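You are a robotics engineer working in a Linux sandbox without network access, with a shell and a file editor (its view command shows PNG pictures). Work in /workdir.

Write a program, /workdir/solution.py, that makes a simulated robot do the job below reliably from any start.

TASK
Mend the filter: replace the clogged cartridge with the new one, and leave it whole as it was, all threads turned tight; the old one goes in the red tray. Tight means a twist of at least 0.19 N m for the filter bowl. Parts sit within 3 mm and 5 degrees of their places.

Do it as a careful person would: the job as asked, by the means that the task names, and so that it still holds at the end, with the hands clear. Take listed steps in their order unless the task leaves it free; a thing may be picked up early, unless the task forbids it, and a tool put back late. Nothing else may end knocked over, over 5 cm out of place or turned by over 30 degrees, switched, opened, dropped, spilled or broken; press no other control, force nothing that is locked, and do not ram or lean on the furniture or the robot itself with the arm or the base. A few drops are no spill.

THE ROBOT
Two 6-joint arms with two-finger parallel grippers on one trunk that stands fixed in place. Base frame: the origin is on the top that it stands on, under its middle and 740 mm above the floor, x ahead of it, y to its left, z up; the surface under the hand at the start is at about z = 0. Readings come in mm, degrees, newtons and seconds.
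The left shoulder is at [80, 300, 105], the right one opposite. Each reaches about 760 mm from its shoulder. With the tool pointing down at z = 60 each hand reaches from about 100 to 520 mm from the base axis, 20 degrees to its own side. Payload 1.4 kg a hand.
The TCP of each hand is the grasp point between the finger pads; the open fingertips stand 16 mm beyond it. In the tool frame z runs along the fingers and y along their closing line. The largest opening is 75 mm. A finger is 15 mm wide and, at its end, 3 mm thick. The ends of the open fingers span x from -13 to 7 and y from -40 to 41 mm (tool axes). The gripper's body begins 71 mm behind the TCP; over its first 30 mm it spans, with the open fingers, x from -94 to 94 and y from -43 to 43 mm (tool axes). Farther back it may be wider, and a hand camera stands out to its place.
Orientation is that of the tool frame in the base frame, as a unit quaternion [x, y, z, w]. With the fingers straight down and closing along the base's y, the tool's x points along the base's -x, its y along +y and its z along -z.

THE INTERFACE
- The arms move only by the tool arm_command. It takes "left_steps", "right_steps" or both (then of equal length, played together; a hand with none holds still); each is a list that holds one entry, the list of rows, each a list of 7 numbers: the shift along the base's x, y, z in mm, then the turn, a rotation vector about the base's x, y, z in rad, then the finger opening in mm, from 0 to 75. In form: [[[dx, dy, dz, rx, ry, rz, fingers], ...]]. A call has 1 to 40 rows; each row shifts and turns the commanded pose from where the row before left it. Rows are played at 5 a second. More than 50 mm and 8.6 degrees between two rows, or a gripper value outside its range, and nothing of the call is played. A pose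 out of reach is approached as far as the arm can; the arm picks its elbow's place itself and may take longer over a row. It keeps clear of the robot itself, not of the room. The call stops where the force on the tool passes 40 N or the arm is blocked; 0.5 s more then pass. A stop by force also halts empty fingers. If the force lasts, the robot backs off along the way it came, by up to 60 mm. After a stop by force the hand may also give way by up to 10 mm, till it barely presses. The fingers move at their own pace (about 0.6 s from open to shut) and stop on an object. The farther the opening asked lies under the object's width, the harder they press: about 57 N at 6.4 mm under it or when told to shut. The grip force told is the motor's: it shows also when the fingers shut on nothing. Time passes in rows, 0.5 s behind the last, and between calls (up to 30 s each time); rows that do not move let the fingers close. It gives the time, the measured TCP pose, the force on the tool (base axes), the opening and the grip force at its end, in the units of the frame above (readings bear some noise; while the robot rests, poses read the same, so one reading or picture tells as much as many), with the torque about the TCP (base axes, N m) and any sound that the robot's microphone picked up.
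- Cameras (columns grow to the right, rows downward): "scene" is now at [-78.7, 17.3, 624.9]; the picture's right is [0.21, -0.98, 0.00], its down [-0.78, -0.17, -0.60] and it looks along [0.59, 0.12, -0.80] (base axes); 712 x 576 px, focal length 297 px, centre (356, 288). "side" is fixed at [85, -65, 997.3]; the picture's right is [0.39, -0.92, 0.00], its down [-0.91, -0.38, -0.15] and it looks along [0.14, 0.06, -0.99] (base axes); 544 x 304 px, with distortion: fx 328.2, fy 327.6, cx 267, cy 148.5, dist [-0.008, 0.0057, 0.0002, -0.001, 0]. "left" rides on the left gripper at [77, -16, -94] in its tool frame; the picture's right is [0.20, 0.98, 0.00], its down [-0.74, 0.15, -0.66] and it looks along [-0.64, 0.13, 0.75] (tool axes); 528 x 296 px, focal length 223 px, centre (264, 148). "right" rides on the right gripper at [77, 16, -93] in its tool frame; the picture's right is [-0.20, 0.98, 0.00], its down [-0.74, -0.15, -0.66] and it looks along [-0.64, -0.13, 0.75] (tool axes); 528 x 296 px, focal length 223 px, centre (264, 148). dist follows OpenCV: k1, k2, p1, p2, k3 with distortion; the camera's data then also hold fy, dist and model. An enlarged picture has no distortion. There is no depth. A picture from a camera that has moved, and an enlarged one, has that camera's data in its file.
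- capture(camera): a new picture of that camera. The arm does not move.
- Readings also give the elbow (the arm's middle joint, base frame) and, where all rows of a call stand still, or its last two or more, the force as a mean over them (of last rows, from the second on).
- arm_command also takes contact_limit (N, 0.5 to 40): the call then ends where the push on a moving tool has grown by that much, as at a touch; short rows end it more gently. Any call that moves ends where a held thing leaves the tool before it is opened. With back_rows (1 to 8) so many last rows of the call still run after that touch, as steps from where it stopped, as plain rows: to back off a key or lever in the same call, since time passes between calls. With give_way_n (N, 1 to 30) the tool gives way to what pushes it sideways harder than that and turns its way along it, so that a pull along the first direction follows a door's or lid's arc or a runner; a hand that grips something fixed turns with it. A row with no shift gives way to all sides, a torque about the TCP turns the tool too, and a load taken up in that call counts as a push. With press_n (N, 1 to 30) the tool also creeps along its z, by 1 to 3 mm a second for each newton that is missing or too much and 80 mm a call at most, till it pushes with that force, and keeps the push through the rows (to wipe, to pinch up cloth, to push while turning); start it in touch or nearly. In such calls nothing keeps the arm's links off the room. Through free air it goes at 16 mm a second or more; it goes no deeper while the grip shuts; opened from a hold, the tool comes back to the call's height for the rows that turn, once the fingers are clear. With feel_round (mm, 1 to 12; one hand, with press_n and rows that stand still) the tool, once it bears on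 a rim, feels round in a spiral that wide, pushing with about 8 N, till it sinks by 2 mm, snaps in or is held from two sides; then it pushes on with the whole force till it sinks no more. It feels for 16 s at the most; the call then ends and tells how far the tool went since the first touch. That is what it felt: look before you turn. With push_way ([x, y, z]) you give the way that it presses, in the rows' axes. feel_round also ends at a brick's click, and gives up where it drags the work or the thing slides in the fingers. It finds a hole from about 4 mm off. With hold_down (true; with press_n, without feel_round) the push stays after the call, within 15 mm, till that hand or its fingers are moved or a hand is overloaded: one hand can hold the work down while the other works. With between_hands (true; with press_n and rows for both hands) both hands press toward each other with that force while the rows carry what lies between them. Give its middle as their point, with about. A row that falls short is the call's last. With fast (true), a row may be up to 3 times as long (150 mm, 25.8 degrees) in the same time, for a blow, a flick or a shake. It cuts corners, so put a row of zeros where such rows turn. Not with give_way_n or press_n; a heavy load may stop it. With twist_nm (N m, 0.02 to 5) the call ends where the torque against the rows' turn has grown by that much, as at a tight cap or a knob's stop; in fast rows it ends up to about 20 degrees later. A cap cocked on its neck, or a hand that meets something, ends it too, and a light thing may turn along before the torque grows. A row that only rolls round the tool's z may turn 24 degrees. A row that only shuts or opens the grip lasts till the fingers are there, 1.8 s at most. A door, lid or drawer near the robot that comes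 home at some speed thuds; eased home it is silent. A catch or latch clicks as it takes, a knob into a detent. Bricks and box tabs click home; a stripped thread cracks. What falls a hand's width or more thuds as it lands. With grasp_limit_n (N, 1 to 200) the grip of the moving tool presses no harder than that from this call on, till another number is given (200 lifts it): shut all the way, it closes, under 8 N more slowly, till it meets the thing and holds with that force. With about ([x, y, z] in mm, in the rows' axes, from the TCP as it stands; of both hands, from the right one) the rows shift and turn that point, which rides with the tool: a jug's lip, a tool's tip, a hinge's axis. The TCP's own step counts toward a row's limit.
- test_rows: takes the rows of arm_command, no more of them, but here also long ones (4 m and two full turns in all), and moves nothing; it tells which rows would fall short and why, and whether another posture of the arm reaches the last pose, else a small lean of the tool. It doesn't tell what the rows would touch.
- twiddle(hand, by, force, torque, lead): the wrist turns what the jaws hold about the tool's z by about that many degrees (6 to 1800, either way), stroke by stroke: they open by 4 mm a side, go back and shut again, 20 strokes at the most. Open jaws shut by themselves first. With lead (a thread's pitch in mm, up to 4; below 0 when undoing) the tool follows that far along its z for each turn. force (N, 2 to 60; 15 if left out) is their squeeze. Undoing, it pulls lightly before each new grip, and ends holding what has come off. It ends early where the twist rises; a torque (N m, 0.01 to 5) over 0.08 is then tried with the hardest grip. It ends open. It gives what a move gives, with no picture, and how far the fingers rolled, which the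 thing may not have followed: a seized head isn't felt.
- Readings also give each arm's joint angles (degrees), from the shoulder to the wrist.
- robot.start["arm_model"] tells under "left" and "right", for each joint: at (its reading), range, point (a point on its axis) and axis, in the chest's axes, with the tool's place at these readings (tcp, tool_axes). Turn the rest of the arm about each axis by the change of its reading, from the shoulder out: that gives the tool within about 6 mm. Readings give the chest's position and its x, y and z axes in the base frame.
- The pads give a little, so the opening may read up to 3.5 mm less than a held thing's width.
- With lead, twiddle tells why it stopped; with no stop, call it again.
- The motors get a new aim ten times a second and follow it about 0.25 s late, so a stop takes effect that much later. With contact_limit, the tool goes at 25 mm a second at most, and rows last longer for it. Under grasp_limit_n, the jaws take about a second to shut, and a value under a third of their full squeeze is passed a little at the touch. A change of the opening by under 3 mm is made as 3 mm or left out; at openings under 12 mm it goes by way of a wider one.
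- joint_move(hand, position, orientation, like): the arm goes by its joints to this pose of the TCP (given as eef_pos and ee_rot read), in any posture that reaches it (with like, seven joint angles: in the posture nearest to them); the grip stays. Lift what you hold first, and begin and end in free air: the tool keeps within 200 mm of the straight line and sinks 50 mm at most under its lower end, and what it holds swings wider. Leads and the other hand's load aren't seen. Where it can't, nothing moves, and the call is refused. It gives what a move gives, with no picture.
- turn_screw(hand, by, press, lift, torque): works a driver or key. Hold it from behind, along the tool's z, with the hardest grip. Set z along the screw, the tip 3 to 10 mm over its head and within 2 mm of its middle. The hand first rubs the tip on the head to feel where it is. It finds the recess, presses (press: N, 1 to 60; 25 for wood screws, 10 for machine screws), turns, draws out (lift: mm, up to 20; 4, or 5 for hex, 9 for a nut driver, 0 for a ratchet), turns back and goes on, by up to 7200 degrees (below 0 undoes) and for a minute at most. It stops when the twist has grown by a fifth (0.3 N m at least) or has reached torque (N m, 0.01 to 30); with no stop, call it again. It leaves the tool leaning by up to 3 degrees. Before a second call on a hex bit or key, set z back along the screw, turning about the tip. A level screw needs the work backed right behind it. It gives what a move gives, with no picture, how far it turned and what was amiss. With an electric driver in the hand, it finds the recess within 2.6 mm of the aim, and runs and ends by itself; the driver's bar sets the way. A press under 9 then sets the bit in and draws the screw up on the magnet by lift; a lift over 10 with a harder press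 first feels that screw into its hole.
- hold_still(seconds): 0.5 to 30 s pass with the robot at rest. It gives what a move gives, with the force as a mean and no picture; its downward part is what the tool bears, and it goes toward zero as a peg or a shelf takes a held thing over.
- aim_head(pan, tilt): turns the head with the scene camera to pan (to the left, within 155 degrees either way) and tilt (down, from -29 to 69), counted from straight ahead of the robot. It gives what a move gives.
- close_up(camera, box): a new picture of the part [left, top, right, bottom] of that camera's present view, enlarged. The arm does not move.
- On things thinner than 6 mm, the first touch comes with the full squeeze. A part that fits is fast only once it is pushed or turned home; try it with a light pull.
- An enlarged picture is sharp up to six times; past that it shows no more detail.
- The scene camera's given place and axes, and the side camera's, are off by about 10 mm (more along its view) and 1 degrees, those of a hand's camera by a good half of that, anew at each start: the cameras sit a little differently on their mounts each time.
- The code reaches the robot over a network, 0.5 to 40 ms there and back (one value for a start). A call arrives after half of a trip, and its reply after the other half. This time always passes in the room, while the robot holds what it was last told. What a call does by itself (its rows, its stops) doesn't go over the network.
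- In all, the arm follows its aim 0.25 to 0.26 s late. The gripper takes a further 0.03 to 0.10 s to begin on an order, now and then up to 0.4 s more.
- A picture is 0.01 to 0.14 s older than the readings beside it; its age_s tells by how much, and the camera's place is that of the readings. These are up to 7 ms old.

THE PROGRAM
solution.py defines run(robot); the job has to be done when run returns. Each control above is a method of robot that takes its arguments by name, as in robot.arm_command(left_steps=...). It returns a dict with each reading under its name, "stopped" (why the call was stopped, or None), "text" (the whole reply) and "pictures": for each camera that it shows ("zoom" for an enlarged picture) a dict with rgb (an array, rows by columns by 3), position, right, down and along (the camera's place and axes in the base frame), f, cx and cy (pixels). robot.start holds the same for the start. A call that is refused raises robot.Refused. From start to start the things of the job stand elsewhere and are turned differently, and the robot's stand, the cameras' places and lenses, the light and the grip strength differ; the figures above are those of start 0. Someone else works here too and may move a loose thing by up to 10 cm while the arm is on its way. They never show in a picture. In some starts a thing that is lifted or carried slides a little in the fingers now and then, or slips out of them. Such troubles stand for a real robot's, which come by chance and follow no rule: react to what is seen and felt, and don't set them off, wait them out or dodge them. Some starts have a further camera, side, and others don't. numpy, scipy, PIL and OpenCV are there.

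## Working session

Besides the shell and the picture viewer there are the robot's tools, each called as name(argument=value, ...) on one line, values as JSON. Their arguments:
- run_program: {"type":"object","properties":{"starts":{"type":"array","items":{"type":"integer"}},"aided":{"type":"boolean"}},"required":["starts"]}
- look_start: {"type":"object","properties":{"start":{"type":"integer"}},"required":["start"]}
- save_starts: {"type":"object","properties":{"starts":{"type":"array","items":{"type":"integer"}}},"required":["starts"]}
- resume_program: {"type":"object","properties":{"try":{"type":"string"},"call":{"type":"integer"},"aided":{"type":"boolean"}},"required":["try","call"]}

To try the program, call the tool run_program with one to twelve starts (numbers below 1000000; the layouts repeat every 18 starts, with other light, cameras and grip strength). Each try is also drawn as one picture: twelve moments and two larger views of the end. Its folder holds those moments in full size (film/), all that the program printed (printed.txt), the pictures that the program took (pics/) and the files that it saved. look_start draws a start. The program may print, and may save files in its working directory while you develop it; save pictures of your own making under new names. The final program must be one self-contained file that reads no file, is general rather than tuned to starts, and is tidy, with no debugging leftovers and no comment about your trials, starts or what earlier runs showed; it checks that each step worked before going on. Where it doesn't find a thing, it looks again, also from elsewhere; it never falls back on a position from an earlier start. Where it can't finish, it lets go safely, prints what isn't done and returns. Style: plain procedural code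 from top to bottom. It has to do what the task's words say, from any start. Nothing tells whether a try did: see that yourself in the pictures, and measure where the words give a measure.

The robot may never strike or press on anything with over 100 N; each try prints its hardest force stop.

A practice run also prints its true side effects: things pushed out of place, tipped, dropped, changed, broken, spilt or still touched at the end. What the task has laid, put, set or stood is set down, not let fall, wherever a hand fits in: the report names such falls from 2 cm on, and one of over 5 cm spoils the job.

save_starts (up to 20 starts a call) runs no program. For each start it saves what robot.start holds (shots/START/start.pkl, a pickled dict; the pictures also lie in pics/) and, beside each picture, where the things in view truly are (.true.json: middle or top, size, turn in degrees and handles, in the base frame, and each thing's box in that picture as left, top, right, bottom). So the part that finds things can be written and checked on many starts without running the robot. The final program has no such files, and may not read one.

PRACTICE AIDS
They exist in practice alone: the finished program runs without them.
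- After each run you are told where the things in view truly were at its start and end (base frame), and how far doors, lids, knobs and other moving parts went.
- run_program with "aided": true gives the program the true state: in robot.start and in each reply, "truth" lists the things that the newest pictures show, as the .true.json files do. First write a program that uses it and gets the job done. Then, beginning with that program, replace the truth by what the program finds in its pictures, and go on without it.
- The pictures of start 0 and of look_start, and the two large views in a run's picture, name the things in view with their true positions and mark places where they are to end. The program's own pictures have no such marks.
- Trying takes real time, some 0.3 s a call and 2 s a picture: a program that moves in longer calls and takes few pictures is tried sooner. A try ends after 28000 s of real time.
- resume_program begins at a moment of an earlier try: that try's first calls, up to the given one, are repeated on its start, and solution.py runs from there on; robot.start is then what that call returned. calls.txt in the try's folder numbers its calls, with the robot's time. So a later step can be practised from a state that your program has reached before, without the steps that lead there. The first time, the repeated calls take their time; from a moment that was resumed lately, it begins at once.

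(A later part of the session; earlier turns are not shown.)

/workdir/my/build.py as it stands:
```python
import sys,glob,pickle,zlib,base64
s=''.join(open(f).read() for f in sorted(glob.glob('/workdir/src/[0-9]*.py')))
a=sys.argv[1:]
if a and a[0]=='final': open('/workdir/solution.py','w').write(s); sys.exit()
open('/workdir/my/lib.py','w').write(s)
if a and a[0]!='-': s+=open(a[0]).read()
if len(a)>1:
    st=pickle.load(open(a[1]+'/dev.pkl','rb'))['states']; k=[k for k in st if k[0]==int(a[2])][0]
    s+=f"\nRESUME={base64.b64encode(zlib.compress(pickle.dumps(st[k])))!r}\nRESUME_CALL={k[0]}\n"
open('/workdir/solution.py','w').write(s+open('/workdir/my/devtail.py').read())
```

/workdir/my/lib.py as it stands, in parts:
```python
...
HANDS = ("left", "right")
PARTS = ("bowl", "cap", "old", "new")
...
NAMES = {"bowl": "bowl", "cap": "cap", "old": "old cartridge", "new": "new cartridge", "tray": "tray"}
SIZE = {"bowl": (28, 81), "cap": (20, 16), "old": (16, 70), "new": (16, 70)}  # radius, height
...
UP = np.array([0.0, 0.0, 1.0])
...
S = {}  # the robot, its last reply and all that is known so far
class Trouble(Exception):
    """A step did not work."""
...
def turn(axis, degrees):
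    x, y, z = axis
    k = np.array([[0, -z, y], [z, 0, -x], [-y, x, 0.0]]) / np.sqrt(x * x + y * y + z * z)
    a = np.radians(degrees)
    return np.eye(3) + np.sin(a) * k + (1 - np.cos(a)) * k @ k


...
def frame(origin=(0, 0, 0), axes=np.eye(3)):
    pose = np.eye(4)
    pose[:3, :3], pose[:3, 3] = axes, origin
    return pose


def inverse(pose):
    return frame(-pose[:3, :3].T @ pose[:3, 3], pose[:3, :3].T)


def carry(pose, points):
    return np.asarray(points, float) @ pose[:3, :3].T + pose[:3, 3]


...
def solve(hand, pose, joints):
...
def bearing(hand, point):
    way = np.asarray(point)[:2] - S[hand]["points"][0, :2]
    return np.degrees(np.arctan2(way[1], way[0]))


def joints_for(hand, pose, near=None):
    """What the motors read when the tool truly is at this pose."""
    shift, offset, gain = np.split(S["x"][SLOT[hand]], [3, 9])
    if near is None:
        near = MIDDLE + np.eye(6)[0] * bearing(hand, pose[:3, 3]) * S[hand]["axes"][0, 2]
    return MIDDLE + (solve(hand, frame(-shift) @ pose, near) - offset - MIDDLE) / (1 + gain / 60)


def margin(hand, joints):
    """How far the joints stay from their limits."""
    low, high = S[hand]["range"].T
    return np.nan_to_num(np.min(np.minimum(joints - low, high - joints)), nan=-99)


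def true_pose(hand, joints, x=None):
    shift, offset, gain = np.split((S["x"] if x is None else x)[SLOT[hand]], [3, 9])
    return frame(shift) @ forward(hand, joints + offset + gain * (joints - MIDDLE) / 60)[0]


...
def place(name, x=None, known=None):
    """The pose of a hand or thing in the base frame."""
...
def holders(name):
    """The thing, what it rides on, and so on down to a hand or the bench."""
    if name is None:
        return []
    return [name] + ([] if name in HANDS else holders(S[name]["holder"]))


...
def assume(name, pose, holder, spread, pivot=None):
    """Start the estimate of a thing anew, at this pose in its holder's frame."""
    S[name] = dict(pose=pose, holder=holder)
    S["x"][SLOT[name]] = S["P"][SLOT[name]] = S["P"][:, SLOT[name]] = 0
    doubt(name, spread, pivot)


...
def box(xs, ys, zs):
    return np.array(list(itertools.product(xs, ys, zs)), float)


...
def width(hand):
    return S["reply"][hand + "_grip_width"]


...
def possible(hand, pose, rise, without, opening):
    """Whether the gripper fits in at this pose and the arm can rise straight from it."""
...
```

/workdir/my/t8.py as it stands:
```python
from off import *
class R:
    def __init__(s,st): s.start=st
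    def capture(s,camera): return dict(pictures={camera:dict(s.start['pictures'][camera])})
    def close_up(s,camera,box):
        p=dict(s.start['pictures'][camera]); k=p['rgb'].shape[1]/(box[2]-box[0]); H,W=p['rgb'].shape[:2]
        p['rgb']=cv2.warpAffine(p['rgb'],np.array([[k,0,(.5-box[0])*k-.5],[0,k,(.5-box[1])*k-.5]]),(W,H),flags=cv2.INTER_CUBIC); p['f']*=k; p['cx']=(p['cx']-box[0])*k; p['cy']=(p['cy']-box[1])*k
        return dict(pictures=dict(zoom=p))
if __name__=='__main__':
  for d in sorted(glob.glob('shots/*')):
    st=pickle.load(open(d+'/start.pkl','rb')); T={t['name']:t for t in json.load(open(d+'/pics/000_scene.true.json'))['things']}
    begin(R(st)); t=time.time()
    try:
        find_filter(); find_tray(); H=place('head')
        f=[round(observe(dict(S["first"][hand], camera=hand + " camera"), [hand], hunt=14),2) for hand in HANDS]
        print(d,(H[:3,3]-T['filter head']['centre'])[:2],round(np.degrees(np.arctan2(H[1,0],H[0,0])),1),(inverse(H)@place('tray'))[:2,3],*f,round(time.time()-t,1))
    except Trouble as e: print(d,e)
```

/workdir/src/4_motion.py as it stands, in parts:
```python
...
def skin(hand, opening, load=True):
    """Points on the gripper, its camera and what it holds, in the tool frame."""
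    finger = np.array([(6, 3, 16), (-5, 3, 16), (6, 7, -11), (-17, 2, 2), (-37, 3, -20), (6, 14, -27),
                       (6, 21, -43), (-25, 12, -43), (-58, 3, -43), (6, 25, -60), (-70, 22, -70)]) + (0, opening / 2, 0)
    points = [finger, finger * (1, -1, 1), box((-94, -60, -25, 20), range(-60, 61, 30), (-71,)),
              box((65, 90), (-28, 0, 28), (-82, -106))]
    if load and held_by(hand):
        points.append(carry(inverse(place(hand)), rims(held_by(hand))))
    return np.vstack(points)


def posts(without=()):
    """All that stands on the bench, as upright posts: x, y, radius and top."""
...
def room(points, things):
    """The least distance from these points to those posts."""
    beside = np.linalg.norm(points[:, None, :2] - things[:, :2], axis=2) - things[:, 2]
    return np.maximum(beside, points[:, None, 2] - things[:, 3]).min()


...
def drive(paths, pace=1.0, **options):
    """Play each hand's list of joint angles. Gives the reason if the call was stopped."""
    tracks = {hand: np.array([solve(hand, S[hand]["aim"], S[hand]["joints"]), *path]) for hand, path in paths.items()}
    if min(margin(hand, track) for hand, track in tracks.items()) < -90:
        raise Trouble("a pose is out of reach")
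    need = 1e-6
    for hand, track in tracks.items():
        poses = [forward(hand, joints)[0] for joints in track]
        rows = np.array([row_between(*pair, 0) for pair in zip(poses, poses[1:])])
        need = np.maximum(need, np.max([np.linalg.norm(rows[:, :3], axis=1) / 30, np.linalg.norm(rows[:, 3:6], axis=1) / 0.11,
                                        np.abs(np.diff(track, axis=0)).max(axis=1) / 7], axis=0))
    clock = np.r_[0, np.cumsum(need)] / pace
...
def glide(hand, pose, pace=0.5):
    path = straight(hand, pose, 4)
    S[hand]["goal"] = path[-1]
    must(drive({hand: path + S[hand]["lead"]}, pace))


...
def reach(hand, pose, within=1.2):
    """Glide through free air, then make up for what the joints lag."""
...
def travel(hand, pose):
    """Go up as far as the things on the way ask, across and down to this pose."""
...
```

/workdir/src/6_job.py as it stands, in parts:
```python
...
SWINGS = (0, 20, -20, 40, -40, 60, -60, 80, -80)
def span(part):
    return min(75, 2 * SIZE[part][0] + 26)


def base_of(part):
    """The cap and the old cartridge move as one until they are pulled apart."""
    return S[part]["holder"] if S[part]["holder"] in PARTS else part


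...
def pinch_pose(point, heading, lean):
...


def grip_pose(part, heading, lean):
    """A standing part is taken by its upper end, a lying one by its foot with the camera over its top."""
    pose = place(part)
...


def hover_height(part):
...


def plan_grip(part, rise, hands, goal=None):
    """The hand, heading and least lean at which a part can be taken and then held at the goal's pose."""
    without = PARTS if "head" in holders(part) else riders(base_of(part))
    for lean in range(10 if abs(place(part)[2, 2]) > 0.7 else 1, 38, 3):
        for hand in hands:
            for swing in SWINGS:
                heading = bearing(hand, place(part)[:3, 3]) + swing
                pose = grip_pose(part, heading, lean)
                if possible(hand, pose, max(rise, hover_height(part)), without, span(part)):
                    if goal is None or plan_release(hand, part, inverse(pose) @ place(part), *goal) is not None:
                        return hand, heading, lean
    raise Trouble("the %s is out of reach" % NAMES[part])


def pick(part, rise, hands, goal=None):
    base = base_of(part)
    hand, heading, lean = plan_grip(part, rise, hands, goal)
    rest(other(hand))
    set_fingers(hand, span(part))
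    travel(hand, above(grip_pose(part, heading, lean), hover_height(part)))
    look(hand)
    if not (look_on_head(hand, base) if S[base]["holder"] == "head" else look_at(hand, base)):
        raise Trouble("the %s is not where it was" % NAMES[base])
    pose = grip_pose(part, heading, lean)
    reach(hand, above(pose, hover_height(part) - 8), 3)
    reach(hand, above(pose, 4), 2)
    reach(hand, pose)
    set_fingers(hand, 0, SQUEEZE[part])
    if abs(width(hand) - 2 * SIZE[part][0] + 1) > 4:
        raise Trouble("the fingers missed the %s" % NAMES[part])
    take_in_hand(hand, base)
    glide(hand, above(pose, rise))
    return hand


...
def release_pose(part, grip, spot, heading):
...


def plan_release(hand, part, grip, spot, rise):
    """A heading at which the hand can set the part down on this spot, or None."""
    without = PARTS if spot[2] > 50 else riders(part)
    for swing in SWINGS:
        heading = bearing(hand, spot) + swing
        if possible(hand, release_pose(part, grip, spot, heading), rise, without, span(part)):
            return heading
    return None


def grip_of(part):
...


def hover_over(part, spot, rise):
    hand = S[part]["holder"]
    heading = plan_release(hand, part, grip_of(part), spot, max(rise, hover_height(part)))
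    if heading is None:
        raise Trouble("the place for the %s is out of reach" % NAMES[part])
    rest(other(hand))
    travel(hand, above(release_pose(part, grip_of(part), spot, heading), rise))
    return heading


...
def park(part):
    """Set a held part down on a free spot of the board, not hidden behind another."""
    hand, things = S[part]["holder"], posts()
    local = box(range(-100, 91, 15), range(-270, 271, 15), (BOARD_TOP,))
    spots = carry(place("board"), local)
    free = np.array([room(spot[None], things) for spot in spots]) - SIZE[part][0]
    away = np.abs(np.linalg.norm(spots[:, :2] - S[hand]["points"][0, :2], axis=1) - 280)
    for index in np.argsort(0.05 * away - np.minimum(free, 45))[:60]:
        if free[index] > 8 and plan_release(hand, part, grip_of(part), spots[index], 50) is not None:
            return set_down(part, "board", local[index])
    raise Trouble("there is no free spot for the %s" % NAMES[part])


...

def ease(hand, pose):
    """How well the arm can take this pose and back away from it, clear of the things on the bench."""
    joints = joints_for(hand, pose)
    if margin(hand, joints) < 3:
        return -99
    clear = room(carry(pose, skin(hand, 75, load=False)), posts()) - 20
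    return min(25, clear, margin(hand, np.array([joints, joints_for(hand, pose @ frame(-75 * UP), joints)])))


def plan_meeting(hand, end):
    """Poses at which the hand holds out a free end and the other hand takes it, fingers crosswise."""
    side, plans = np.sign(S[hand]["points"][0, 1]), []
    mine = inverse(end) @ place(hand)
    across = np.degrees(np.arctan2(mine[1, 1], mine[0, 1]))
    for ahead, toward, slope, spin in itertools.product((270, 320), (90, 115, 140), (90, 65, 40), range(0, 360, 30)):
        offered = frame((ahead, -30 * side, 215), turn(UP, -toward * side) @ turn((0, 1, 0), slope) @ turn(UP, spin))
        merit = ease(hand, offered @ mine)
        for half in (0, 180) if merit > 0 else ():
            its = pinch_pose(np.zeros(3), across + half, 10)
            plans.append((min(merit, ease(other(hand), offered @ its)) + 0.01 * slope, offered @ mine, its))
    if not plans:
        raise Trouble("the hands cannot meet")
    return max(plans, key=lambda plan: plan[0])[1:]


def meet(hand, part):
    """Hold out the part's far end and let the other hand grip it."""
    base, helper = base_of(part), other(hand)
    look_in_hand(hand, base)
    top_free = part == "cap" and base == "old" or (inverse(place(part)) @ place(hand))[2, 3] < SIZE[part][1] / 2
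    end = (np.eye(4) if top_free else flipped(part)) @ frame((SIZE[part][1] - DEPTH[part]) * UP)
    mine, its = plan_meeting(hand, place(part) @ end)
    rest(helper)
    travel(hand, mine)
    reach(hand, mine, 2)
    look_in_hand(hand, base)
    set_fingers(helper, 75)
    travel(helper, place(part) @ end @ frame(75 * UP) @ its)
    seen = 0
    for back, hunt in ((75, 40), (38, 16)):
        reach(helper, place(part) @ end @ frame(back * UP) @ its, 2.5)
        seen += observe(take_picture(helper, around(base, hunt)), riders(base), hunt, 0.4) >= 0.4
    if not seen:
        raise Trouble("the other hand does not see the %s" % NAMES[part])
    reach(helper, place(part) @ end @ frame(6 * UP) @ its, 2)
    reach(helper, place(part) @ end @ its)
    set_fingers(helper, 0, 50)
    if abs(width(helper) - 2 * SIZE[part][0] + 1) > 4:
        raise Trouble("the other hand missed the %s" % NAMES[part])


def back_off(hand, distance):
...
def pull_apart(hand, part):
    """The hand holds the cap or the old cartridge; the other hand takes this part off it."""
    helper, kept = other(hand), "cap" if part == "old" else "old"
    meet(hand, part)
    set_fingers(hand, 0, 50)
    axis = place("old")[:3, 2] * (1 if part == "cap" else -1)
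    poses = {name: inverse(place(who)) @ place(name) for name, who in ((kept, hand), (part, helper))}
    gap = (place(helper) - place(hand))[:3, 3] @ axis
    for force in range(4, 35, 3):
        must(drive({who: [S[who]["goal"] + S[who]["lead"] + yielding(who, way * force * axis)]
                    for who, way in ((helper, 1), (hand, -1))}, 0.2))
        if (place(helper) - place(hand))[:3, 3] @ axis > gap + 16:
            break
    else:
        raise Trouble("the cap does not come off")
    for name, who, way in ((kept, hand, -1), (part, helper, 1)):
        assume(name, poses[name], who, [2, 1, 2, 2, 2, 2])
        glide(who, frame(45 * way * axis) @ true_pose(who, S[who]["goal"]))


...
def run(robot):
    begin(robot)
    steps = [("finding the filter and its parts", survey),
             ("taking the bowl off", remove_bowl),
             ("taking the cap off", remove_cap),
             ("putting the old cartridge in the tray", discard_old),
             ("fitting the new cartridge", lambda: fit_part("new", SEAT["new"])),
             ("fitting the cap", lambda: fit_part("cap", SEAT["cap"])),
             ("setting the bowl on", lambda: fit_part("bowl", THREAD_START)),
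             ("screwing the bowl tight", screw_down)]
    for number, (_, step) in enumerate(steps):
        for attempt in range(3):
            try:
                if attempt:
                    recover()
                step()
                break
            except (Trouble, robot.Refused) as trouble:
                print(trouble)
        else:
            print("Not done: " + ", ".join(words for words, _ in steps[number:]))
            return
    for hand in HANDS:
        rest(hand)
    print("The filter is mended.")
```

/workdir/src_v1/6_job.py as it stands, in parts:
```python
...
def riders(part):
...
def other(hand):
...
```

```bash
cd /workdir && python3 - <<'EOF'
p='/workdir/src/6_job.py'; s=open(p).read()
a=s.index('def ease('); b=s.index('def meet(')
s=s[:a]+'''def ease(hand, pose):
    """How well the arm can take this pose and back away from it, clear of the things on the bench."""
    joints = joints_for(hand, pose)
    if margin(hand, joints) < 0:
        return -99
    clear = room(carry(pose, skin(hand, 75, load=False)), posts()) - 15
    return min(20, clear, margin(hand, np.array([joints, joints_for(hand, pose @ frame(-70 * UP), joints)])))


def plan_meeting(hand, end):
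    """Where the hand is to hold out a free end, and the other hand's pose on that end."""
    side, helper, plans = np.sign(S[hand]["points"][0, 1]), other(hand), []
    mine, turns = inverse(end) @ place(hand), range(0, 360, 30)
    its = [pinch_pose(np.zeros(3), angle, 10) for angle in turns]
    near = carry(mine, skin(hand, width(hand), load=False))
    gaps = [np.linalg.norm(near[:, None] - carry(pose, skin(helper, 60, load=False)), axis=2).min() for pose in its]
    for ahead, toward, slope in itertools.product((230, 270, 310), (90, 115, 140), (90, 60)):
        offer = frame((ahead, -30 * side, 215), turn(UP, -toward * side) @ turn((0, 1, 0), slope))
        takes = [ease(helper, offer @ pose) for pose in its]
        for k, angle in enumerate(turns):
            pose = offer @ frame(axes=turn(UP, angle)) @ mine
            merits = np.minimum(ease(hand, pose), np.minimum(np.roll(takes, -k), gaps))
            plans.append((merits.max() + 0.01 * slope, pose, its[merits.argmax()]))
    merit, pose, grip = max(plans, key=lambda plan: plan[0])
    if merit < 2:
        raise Trouble("the hands cannot meet")
    return pose, grip


'''+s[b:]
s=s.replace('''    travel(helper, place(part) @ end @ frame(75 * UP) @ its)
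    seen = 0
    for back, hunt in ((75, 40), (38, 16)):
        reach(helper, place(part) @ end @ frame(back * UP) @ its, 2.5)''','''    travel(helper, place(part) @ end @ its @ frame(-70 * UP))
    seen = 0
    for back, hunt in ((70, 40), (36, 16)):
        reach(helper, place(part) @ end @ its @ frame(-back * UP), 2.5)''')
s=s.replace("reach(helper, place(part) @ end @ frame(6 * UP) @ its, 2)","reach(helper, place(part) @ end @ its @ frame(-6 * UP), 2)")
s=s.replace('''    for name, who, way in ((kept, hand, -1), (part, helper, 1)):
        assume(name, poses[name], who, [2, 1, 2, 2, 2, 2])
        glide(who, frame(45 * way * axis) @ true_pose(who, S[who]["goal"]))
''','''    for name, who in ((kept, hand), (part, helper)):
        assume(name, poses[name], who, [2, 1, 2, 2, 2, 2])
    for who in HANDS:
        back_off(who, 45)
''')
open(p,'w').write(s)
p='/workdir/src/4_motion.py'; s=open(p).read()
s=s.replace('''    tracks = {hand: np.array([solve(hand, S[hand]["aim"], S[hand]["joints"]), *path]) for hand, path in paths.items()}
''','''    tracks = {}
    for hand, path in paths.items():
        corners = [solve(hand, S[hand]["aim"], S[hand]["joints"]), *path]
        tracks[hand] = np.vstack([np.linspace(*pair, 6, endpoint=False) for pair in zip(corners, path)] + [path[-1]])
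''')
s=s.replace("box((65, 90), (-28, 0, 28), (-82, -106))","box((65, 90), (-28, 0, 28), (-82, -106))")
open(p,'w').write(s)
EOF
python3 my/build.py - ; OMP_NUM_THREADS=1 OPENBLAS_NUM_THREADS=1 python3 my/dry.py | sed 's/The filter is mended./OK/'
```

```text
0: bowl:r0/16 ->bowl[35, -180] cap:r0/10 meet[23, -11, 152, -61, 32, 67][21, -12, 152, -49, 31, 89][-0.  1. -0.]14,14 ->cap[-10, -270] ->old[0, 0] new:r0/10 cap:r0/10 bowl:r0/16 OK calls 226 t 399 cpu 14
1: bowl:r0/19 ->bowl[35, -180] cap:r0/13 meet[24, -15, 153, -44, 36, 95][21, -12, 152, -49, 31, 89][-0.  1.  0.]17,14 ->cap[80, -90] ->old[0, 0] new:r0/10 cap:r-40/10 bowl:r0/19 OK calls 229 t 415 cpu 14
2: bowl:r0/16 ->bowl[-55, -270] cap:r0/10 meet[23, -11, 152, -55, 33, 78][21, -12, 152, -49, 31, 90][ 0.  1. -0.]15,14 ->cap[50, -135] ->old[0, 0] new:r0/10 cap:r0/10 bowl:r0/16 OK calls 226 t 398 cpu 13
3: bowl:r0/19 ->bowl[-10, -255] cap:r0/13 meet[24, -15, 153, -44, 36, 95][21, -12, 152, -49, 31, 90][-0.  1.  0.]17,14 ->cap[35, -165] ->old[0, 0] new:l0/1 meet[38, -5, 107, 50, 59, 94][74, -35, 133, 15, 116, -16][-0.7 -0.6  0.5]20,20 ->new[-100, -225] new:r0/10 cap:r0/10 bowl:r0/19 OK calls 251 t 430 cpu 17
4: bowl:r0/16 ->bowl[35, -180] cap:r0/10 meet[23, -11, 152, -58, 32, 73][21, -12, 152, -49, 31, 90][0. 1. 0.]15,14 ->cap[5, -270] ->old[0, 0] new:r0/10 cap:r20/10 bowl:r0/16 OK calls 226 t 398 cpu 14
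5: bowl:r0/13 ->bowl[-10, -240] cap:r0/10 meet[23, -11, 152, -58, 32, 73][21, -12, 152, -49, 31, 90][-0.  1.  0.]15,14 ->cap[80, -180] ->old[0, 0] new:r0/10 cap:r-20/10 bowl:r0/13 OK calls 226 t 399 cpu 13
6: bowl:r0/19 ->bowl[-10, -240] cap:r0/13 meet[24, -15, 153, -44, 36, 95][21, -12, 152, -49, 31, 90][ 0.  1. -0.]17,14 ->cap[35, -150] ->old[0, 0] new:r0/10 cap:r0/10 bowl:r0/19 OK calls 229 t 413 cpu 14
7: bowl:l0/13 ->bowl[80, 105] cap:l0/10 meet[23, -12, 151, -46, 33, 95][21, -12, 152, -49, 31, 89][ 0. -1.  0.]15,14 ->cap[80, 0] ->old[0, 0] the place for the old cartridge is out of reach ->old[20, -210] old:l0/22 ->old[0, 0] new:r0/10 cap:r0/10 the place for the cap is out of reach ->cap[20, -210] cap:r0/10 the place for the cap is out of reach ->cap[20, -210] cap:r0/10 the place for the cap is out of reach Not done: fitting the cap, setting the bowl on, screwing the bowl tight calls 200 t 315 cpu 17
8: bowl:r0/16 ->bowl[35, -180] cap:r0/10 meet[23, -11, 152, -58, 32, 73][21, -12, 152, -49, 31, 90][0. 1. 0.]15,14 ->cap[5, -270] ->old[0, 0] new:r0/10 cap:r20/10 bowl:r0/16 OK calls 226 t 398 cpu 14
9: bowl:r0/13 ->bowl[35, -165] cap:r0/10 meet[23, -11, 152, -58, 32, 72][21, -12, 152, -49, 31, 90][0. 1. 0.]15,14 ->cap[5, -270] ->old[0, 0] new:r0/10 cap:r20/10 bowl:r0/13 OK calls 226 t 399 cpu 12
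10: bowl:r0/13 ->bowl[80, -120] cap:r0/10 meet[23, -11, 152, -55, 33, 78][21, -12, 152, -49, 31, 89][0. 1. 0.]15,14 ->cap[5, -255] ->old[0, 0] new:r0/10 cap:r20/10 bowl:r0/13 OK calls 226 t 396 cpu 13
11: bowl:r0/19 ->bowl[-10, -255] cap:r0/13 meet[24, -15, 152, -44, 36, 96][21, -12, 152, -49, 31, 89][-0.  1.  0.]17,14 ->cap[-100, -225] ->old[0, 0] new:r0/10 cap:r20/10 bowl:r0/19 OK calls 226 t 400 cpu 15
12: bowl:r0/19 ->bowl[-10, -255] cap:r0/13 meet[24, -15, 153, -44, 37, 95][21, -12, 152, -49, 31, 90][0. 1. 0.]17,14 ->cap[35, -165] ->old[0, 0] new:r0/10 cap:r0/10 bowl:r0/19 OK calls 229 t 414 cpu 14
13: bowl:r0/16 ->bowl[-10, -240] cap:r0/10 meet[23, -11, 152, -56, 32, 77][21, -12, 152, -49, 31, 90][0. 1. 0.]15,14 ->cap[35, -150] ->old[0, 0] new:r0/1 meet[38, -5, 107, 50, 59, 94][74, -35, 133, 15, 116, -16][-0.7  0.6  0.5]20,20 ->new[80, 105] new:l0/10 the place for the new cartridge is out of reach ->new[80, 105] new:l0/10 the place for the new cartridge is out of reach ->new[80, 105] new:l0/10 the place for the new cartridge is out of reach Not done: fitting the new cartridge, fitting the cap, setting the bowl on, screwing the bowl tight calls 190 t 296 cpu 14
14: bowl:l0/16 ->bowl[80, 105] cap:l0/10 meet[23, -12, 151, -45, 33, 98][21, -12, 152, -49, 31, 90][ 0. -1.  0.]15,14 ->cap[80, 0] ->old[0, 0] the place for the old cartridge is out of reach ->old[-10, -255] old:l0/31 ->old[0, 0] new:r0/10 the place for the new cartridge is out of reach ->new[-10, -255] new:r0/10 the place for the new cartridge is out of reach ->new[-10, -255] new:r0/10 the place for the new cartridge is out of reach Not done: fitting the new cartridge, fitting the cap, setting the bowl on, screwing the bowl tight calls 183 t 294 cpu 17
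15: bowl:r0/13 ->bowl[-10, -255] cap:r0/10 meet[23, -11, 152, -54, 33, 81][21, -12, 152, -49, 31, 89][0. 1. 0.]15,14 ->cap[35, -165] ->old[0, 0] new:r0/10 cap:r20/10 bowl:r0/13 OK calls 226 t 397 cpu 12
16: bowl:r0/13 ->bowl[-10, -255] cap:r0/10 meet[23, -11, 152, -56, 32, 76][21, -12, 152, -49, 31, 90][0. 1. 0.]15,14 ->cap[-100, -225] ->old[0, 0] new:r0/10 cap:r0/10 bowl:r0/13 OK calls 226 t 401 cpu 10
17: bowl:r0/16 ->bowl[35, -180] cap:r0/10 meet[23, -11, 152, -60, 32, 69][21, -12, 152, -49, 31, 89][0. 1. 0.]15,14 ->cap[-10, -270] ->old[0, 0] new:r0/10 cap:r0/10 bowl:r0/16 OK calls 226 t 399 cpu 10
```

```bash
cd /workdir && python3 - <<'EOF'
p='/workdir/src/6_job.py'; s=open(p).read()
a=s.index('def plan_grip('); b=s.index('def pick(')
s=s[:a]+'''def plan_grip(part, rise, hands, goal=None):
    """The hand, heading and lean at which to take a part: upright as may be, rather with the first hand,
    and so that it can be brought to the goal, which is a spot and a height over it."""
    without = PARTS if "head" in holders(part) else riders(base_of(part))
    leans = range(10 if abs(place(part)[2, 2]) > 0.7 else 1, 38, 3)
    for lean, hand in sorted(itertools.product(leans, hands), key=lambda pair: pair[0] + 10 * hands.index(pair[1])):
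        for swing in SWINGS:
            heading = bearing(hand, place(part)[:3, 3]) + swing
            pose = grip_pose(part, heading, lean)
            if possible(hand, pose, max(rise, hover_height(part)) + 5, without, span(part)):
                if goal is None or plan_release(hand, part, inverse(pose) @ place(part), *goal, 15) is not None:
                    return hand, heading, lean
                break
    raise Trouble("the %s is out of reach" % NAMES[part])


'''+s[b:]
s=s.replace('''def plan_release(hand, part, grip, spot, rise):''','''def plan_release(hand, part, grip, spot, rise, spare=0):''')
s=s.replace('''release_pose(part, grip, spot, heading), rise, without''','''release_pose(part, grip, spot, heading), max(rise, hover_height(part)) + spare, without''')
s=s.replace("spot, max(rise, hover_height(part)))","spot, rise)")
s=s.replace('''    free = np.array([room(spot[None], things) for spot in spots]) - SIZE[part][0]
''','''    free = np.array([room(spot[None], things) for spot in spots]) - SIZE[part][0]
    in_sight = np.array([room(np.linspace(spot, place("scene")[:3, 3], 30), things) for spot in spots]) > SIZE[part][0]
''').replace("np.argsort(0.05 * away - np.minimum(free, 45))[:60]","np.argsort(0.05 * away - np.minimum(free, 45) - 20 * in_sight)[:80]")
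s=s.replace("grip_of(part), spots[index], 50)","grip_of(part), spots[index], 30, 15)")
open(p,'w').write(s)
EOF
python3 my/build.py - ; OMP_NUM_THREADS=1 OPENBLAS_NUM_THREADS=1 python3 my/dry.py 1 7 13 14 | sed 's/The filter is mended./OK/; s/meet[^ ]* [^>]*>/meet>/g'
```

```text
1: bowl:r0/19 ->bowl[35, -180] cap:r0/13 meet>cap[80, -90] ->old[0, 0] new:r0/10 cap:r-40/13 bowl:r0/22 OK calls 229 t 416 cpu 12
7: bowl:r0/22 ->bowl[35, -180] cap:r0/16 meet>cap[80, -90] ->old[0, 0] new:r0/13 cap:r-20/13 bowl:r0/22 OK calls 229 t 416 cpu 13
13: bowl:r0/16 ->bowl[-10, -240] cap:r0/10 meet>cap[35, -150] ->old[0, 0] new:r0/1 meet>new[80, 105] new:r0/19 cap:r0/10 bowl:r0/19 OK calls 253 t 437 cpu 15
14: bowl:r0/22 ->bowl[-10, -255] cap:r0/16 meet>cap[35, -165] ->old[0, 0] new:r0/16 cap:r-40/16 bowl:r0/25 OK calls 229 t 419 cpu 14
```

```bash
cd /workdir && python3 my/build.py -
```

```text
(no output)
```

run_program(starts=[3,5,7,15], aided=true)

```text
start 3: the program ran to its end; ended at 601 s after 418 calls; force stops 0; side effects: none; picture: runs/018_start3/film.png
truly, at the start (base frame, mm): new cartridge middle [155.0, -82.0, 15.0], turned 83.0 degrees; centring cap middle [300.0, 0.0, 126.0], turned -90.0 degrees; filter bowl middle [300.0, 0.0, 98.0], turned -90.0 degrees; clogged cartridge middle [300.0, 0.0, 91.0], turned -90.0 degrees; scrap tray top [310.0, 205.0, 16.0], turned -90.0 degrees; teal t-shirt middle [439.0, -408.0, 29.0], its own corners (two of the hem, then the upper outer ends) [[493.0, -392.0, 1.0], [481.0, -455.0, 1.0], [447.0, -508.0, 2.0], [394.0, -392.0, 1.0]], the middle of its top edge [444.0, -462.0, 27.0], 21% lying open; red tray middle [310.0, 205.0, 27.0], turned -90.0 degrees; yellow t-shirt middle [526.0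, 456.0, 35.0], its own corners (two of the hem, then the upper outer ends) [[622.0, 470.0, 2.0], [535.0, 490.0, 2.0], [450.0, 523.0, 1.0], [565.0, 369.0, 1.0]], the middle of its top edge [440.0, 406.0, 9.0], 22% lying open; filter parts board middle [345.0, 0.0, 12.0], turned -90.0 degrees; filter head middle [300.0, 0.0, 42.0], turned -90.0 degrees; filter leaflet middle [612.0, 9.0, 133.0], turned -87.0 degrees
truly, at the end (base frame, mm): new cartridge middle [301.0, 1.0, 91.0], turned -88.0 degrees; centring cap middle [301.0, 1.0, 126.0], turned -131.0 degrees; filter bowl middle [300.0, 1.0, 98.0], turned 70.0 degrees; clogged cartridge middle [309.0, 206.0, 51.0], turned 130.0 degrees; scrap tray top [310.0, 205.0, 16.0], turned -90.0 degrees; red tray middle [310.0, 205.0, 27.0], turned -90.0 degrees; teal t-shirt middle [439.0, -408.0, 29.0], its own corners (two of the hem, then the upper outer ends) [[493.0, -392.0, 1.0], [481.0, -455.0, 1.0], [447.0, -508.0, 2.0], [394.0, -392.0, 1.0]], the middle of its top edge [444.0, -462.0, 27.0], 21% lying open; yellow t-shirt middle [526.0, 456.0, 35.0], its own corners (two of the hem, then the upper outer ends) [[622.0, 470.0, 2.0], [535.0, 490.0, 2.0], [450.0, 523.0, 1.0], [565.0, 369.0, 1.0]], the middle of its top edge [440.0, 406.0, 9.0], 22% lying open; filter head middle [300.0, 1.0, 42.0], turned -90.0 degrees; filter parts board middle [345.0, 0.0, 12.0], turned -90.0 degrees
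stopped in row 11 (right hand): the held thing left the tool; the commanded pose is now the measured one
The filter is mended.

start 5: the program ran to its end; ended at 366 s after 295 calls; force stops 0; side effects: none; picture: runs/018_start5/film.png
truly, at the start (base frame, mm): new cartridge middle [343.0, -153.0, 47.0], turned 153.0 degrees; centring cap middle [250.0, -50.0, 126.0], turned -90.0 degrees; filter bowl middle [250.0, -50.0, 98.0], turned -90.0 degrees; clogged cartridge middle [250.0, -50.0, 91.0], turned -90.0 degrees; scrap tray top [260.0, 155.0, 16.0], turned -90.0 degrees; yellow t-shirt middle [476.0, 406.0, 35.0], its own corners (two of the hem, then the upper outer ends) [[572.0, 420.0, 2.0], [485.0, 440.0, 2.0], [400.0, 473.0, 1.0], [515.0, 319.0, 1.0]], the middle of its top edge [390.0, 356.0, 9.0], 22% lying open; teal t-shirt middle [389.0, -458.0, 29.0], its own corners (two of the hem, then the upper outer ends) [[443.0, -442.0, 1.0], [431.0, -505.0, 1.0], [397.0, -558.0, 2.0], [344.0, -442.0, 1.0]], the middle of its top edge [394.0, -512.0, 27.0], 21% lying open; red tray middle [260.0, 155.0, 27.0], turned -90.0 degrees; filter parts board middle [295.0, -50.0, 12.0], turned -90.0 degrees; filter leaflet middle [572.0, -48.0, 133.0], turned -87.0 degrees; filter head middle [250.0, -50.0, 42.0], turned -90.0 degrees
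truly, at the end (base frame, mm): new cartridge middle [249.0, -49.0, 92.0], turned -178.0 degrees; centring cap middle [249.0, -47.0, 126.0], turned -88.0 degrees; filter bowl middle [249.0, -45.0, 108.0], turned 83.0 degrees; clogged cartridge middle [258.0, 155.0, 51.0], turned 116.0 degrees; scrap tray top [260.0, 155.0, 16.0], turned -90.0 degrees; filter head middle [250.0, -51.0, 42.0], turned -90.0 degrees; filter parts board middle [295.0, -50.0, 12.0], turned -90.0 degrees; red tray middle [260.0, 155.0, 27.0], turned -90.0 degrees; yellow t-shirt middle [476.0, 406.0, 35.0], its own corners (two of the hem, then the upper outer ends) [[572.0, 420.0, 2.0], [485.0, 440.0, 2.0], [400.0, 473.0, 1.0], [515.0, 319.0, 1.0]], the middle of its top edge [390.0, 356.0, 9.0], 22% lying open; filter leaflet middle [572.0, -48.0, 133.0], turned -87.0 degrees
the bowl does not sit in its place
a pose is out of reach
a pose is out of reach
Not done: setting the bowl on, screwing the bowl tight

start 7: the program ran to its end; ended at 66 s after 59 calls; force stops 0; side effects: none; picture: runs/018_start7/film.png
truly, at the start (base frame, mm): new cartridge middle [246.0, -207.0, 47.0], turned 12.0 degrees; centring cap middle [250.0, 50.0, 126.0], turned -90.0 degrees; filter bowl middle [250.0, 50.0, 98.0], turned -90.0 degrees; clogged cartridge middle [250.0, 50.0, 91.0], turned -90.0 degrees; scrap tray top [260.0, 255.0, 16.0], turned -90.0 degrees; teal t-shirt middle [389.0, -358.0, 29.0], its own corners (two of the hem, then the upper outer ends) [[443.0, -342.0, 1.0], [431.0, -405.0, 1.0], [397.0, -458.0, 2.0], [344.0, -342.0, 1.0]], the middle of its top edge [394.0, -412.0, 27.0], 21% lying open; red tray middle [260.0, 255.0, 27.0], turned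 -90.0 degrees; yellow t-shirt middle [476.0, 506.0, 35.0], its own corners (two of the hem, then the upper outer ends) [[572.0, 520.0, 2.0], [485.0, 540.0, 2.0], [400.0, 573.0, 1.0], [515.0, 419.0, 1.0]], the middle of its top edge [390.0, 456.0, 9.0], 22% lying open; filter parts board middle [295.0, 50.0, 12.0], turned -90.0 degrees; filter head middle [250.0, 50.0, 42.0], turned -90.0 degrees; filter leaflet middle [567.0, 43.0, 133.0], turned -89.0 degrees
truly, at the end (base frame, mm): new cartridge middle [246.0, -207.0, 47.0], turned 12.0 degrees; centring cap middle [250.0, 50.0, 126.0], turned -90.0 degrees; filter bowl middle [250.0, 50.0, 98.0], turned -90.0 degrees; clogged cartridge middle [250.0, 50.0, 91.0], turned -90.0 degrees; scrap tray top [260.0, 255.0, 16.0], turned -90.0 degrees; filter head middle [250.0, 50.0, 42.0], turned -90.0 degrees; filter parts board middle [295.0, 50.0, 12.0], turned -90.0 degrees; red tray middle [260.0, 255.0, 27.0], turned -90.0 degrees; teal t-shirt middle [389.0, -358.0, 29.0], its own corners (two of the hem, then the upper outer ends) [[443.0, -342.0, 1.0], [431.0, -405.0, 1.0], [397.0, -458.0, 2.0], [344.0, -342.0, 1.0]], the middle of its top edge [394.0, -412.0, 27.0], 21% lying open; filter leaflet middle [567.0, 43.0, 133.0], turned -89.0 degrees
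the bowl was not seen on the filter
the bowl was not seen on the filter
the bowl was not seen on the filter
Not done: taking the bowl off, taking the cap off, putting the old cartridge in the tray, fitting the new cartridge, fitting the cap, setting the bowl on, screwing the bowl tight

start 15: the program ran to its end; ended at 473 s after 327 calls; force stops 0; side effects: none; picture: runs/018_start15/film.png
truly, at the start (base frame, mm): new cartridge middle [390.0, -94.0, 47.0], turned 124.0 degrees; centring cap middle [300.0, -100.0, 126.0], turned -90.0 degrees; filter bowl middle [300.0, -100.0, 98.0], turned -90.0 degrees; clogged cartridge middle [300.0, -100.0, 91.0], turned -90.0 degrees; scrap tray top [310.0, 105.0, 16.0], turned -90.0 degrees; yellow t-shirt middle [526.0, 356.0, 35.0], its own corners (two of the hem, then the upper outer ends) [[622.0, 370.0, 2.0], [535.0, 390.0, 2.0], [450.0, 423.0, 1.0], [565.0, 269.0, 1.0]], the middle of its top edge [440.0, 306.0, 9.0], 22% lying open; red tray middle [310.0, 105.0, 27.0], turned -90.0 degrees; filter parts board middle [345.0, -100.0, 12.0], turned -90.0 degrees; teal t-shirt middle [439.0, -508.0, 29.0], its own corners (two of the hem, then the upper outer ends) [[493.0, -492.0, 1.0], [481.0, -555.0, 1.0], [447.0, -608.0, 2.0], [394.0, -492.0, 1.0]], the middle of its top edge [444.0, -562.0, 27.0], 21% lying open; filter head middle [300.0, -100.0, 42.0], turned -90.0 degrees; filter leaflet middle [612.0, -104.0, 133.0], turned -89.0 degrees
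truly, at the end (base frame, mm): new cartridge middle [300.0, -100.0, 91.0], turned 130.0 degrees; centring cap middle [300.0, -100.0, 126.0], turned -95.0 degrees; filter bowl middle [300.0, -100.0, 98.0], turned 76.0 degrees; clogged cartridge middle [312.0, 106.0, 51.0], turned 85.0 degrees; scrap tray top [310.0, 105.0, 16.0], turned -90.0 degrees; teal t-shirt middle [439.0, -508.0, 29.0], its own corners (two of the hem, then the upper outer ends) [[493.0, -492.0, 1.0], [481.0, -555.0, 1.0], [447.0, -608.0, 2.0], [394.0, -492.0, 1.0]], the middle of its top edge [444.0, -562.0, 27.0], 21% lying open; yellow t-shirt middle [526.0, 356.0, 35.0], its own corners (two of the hem, then the upper outer ends) [[622.0, 370.0, 2.0], [535.0, 390.0, 2.0], [450.0, 423.0, 1.0], [565.0, 269.0, 1.0]], the middle of its top edge [440.0, 306.0, 9.0], 22% lying open; red tray middle [310.0, 105.0, 27.0], turned -90.0 degrees; filter head middle [300.0, -100.0, 42.0], turned -90.0 degrees; filter parts board middle [345.0, -100.0, 12.0], turned -90.0 degrees; filter leaflet middle [612.0, -104.0, 133.0], turned -89.0 degrees
The filter is mended.
```

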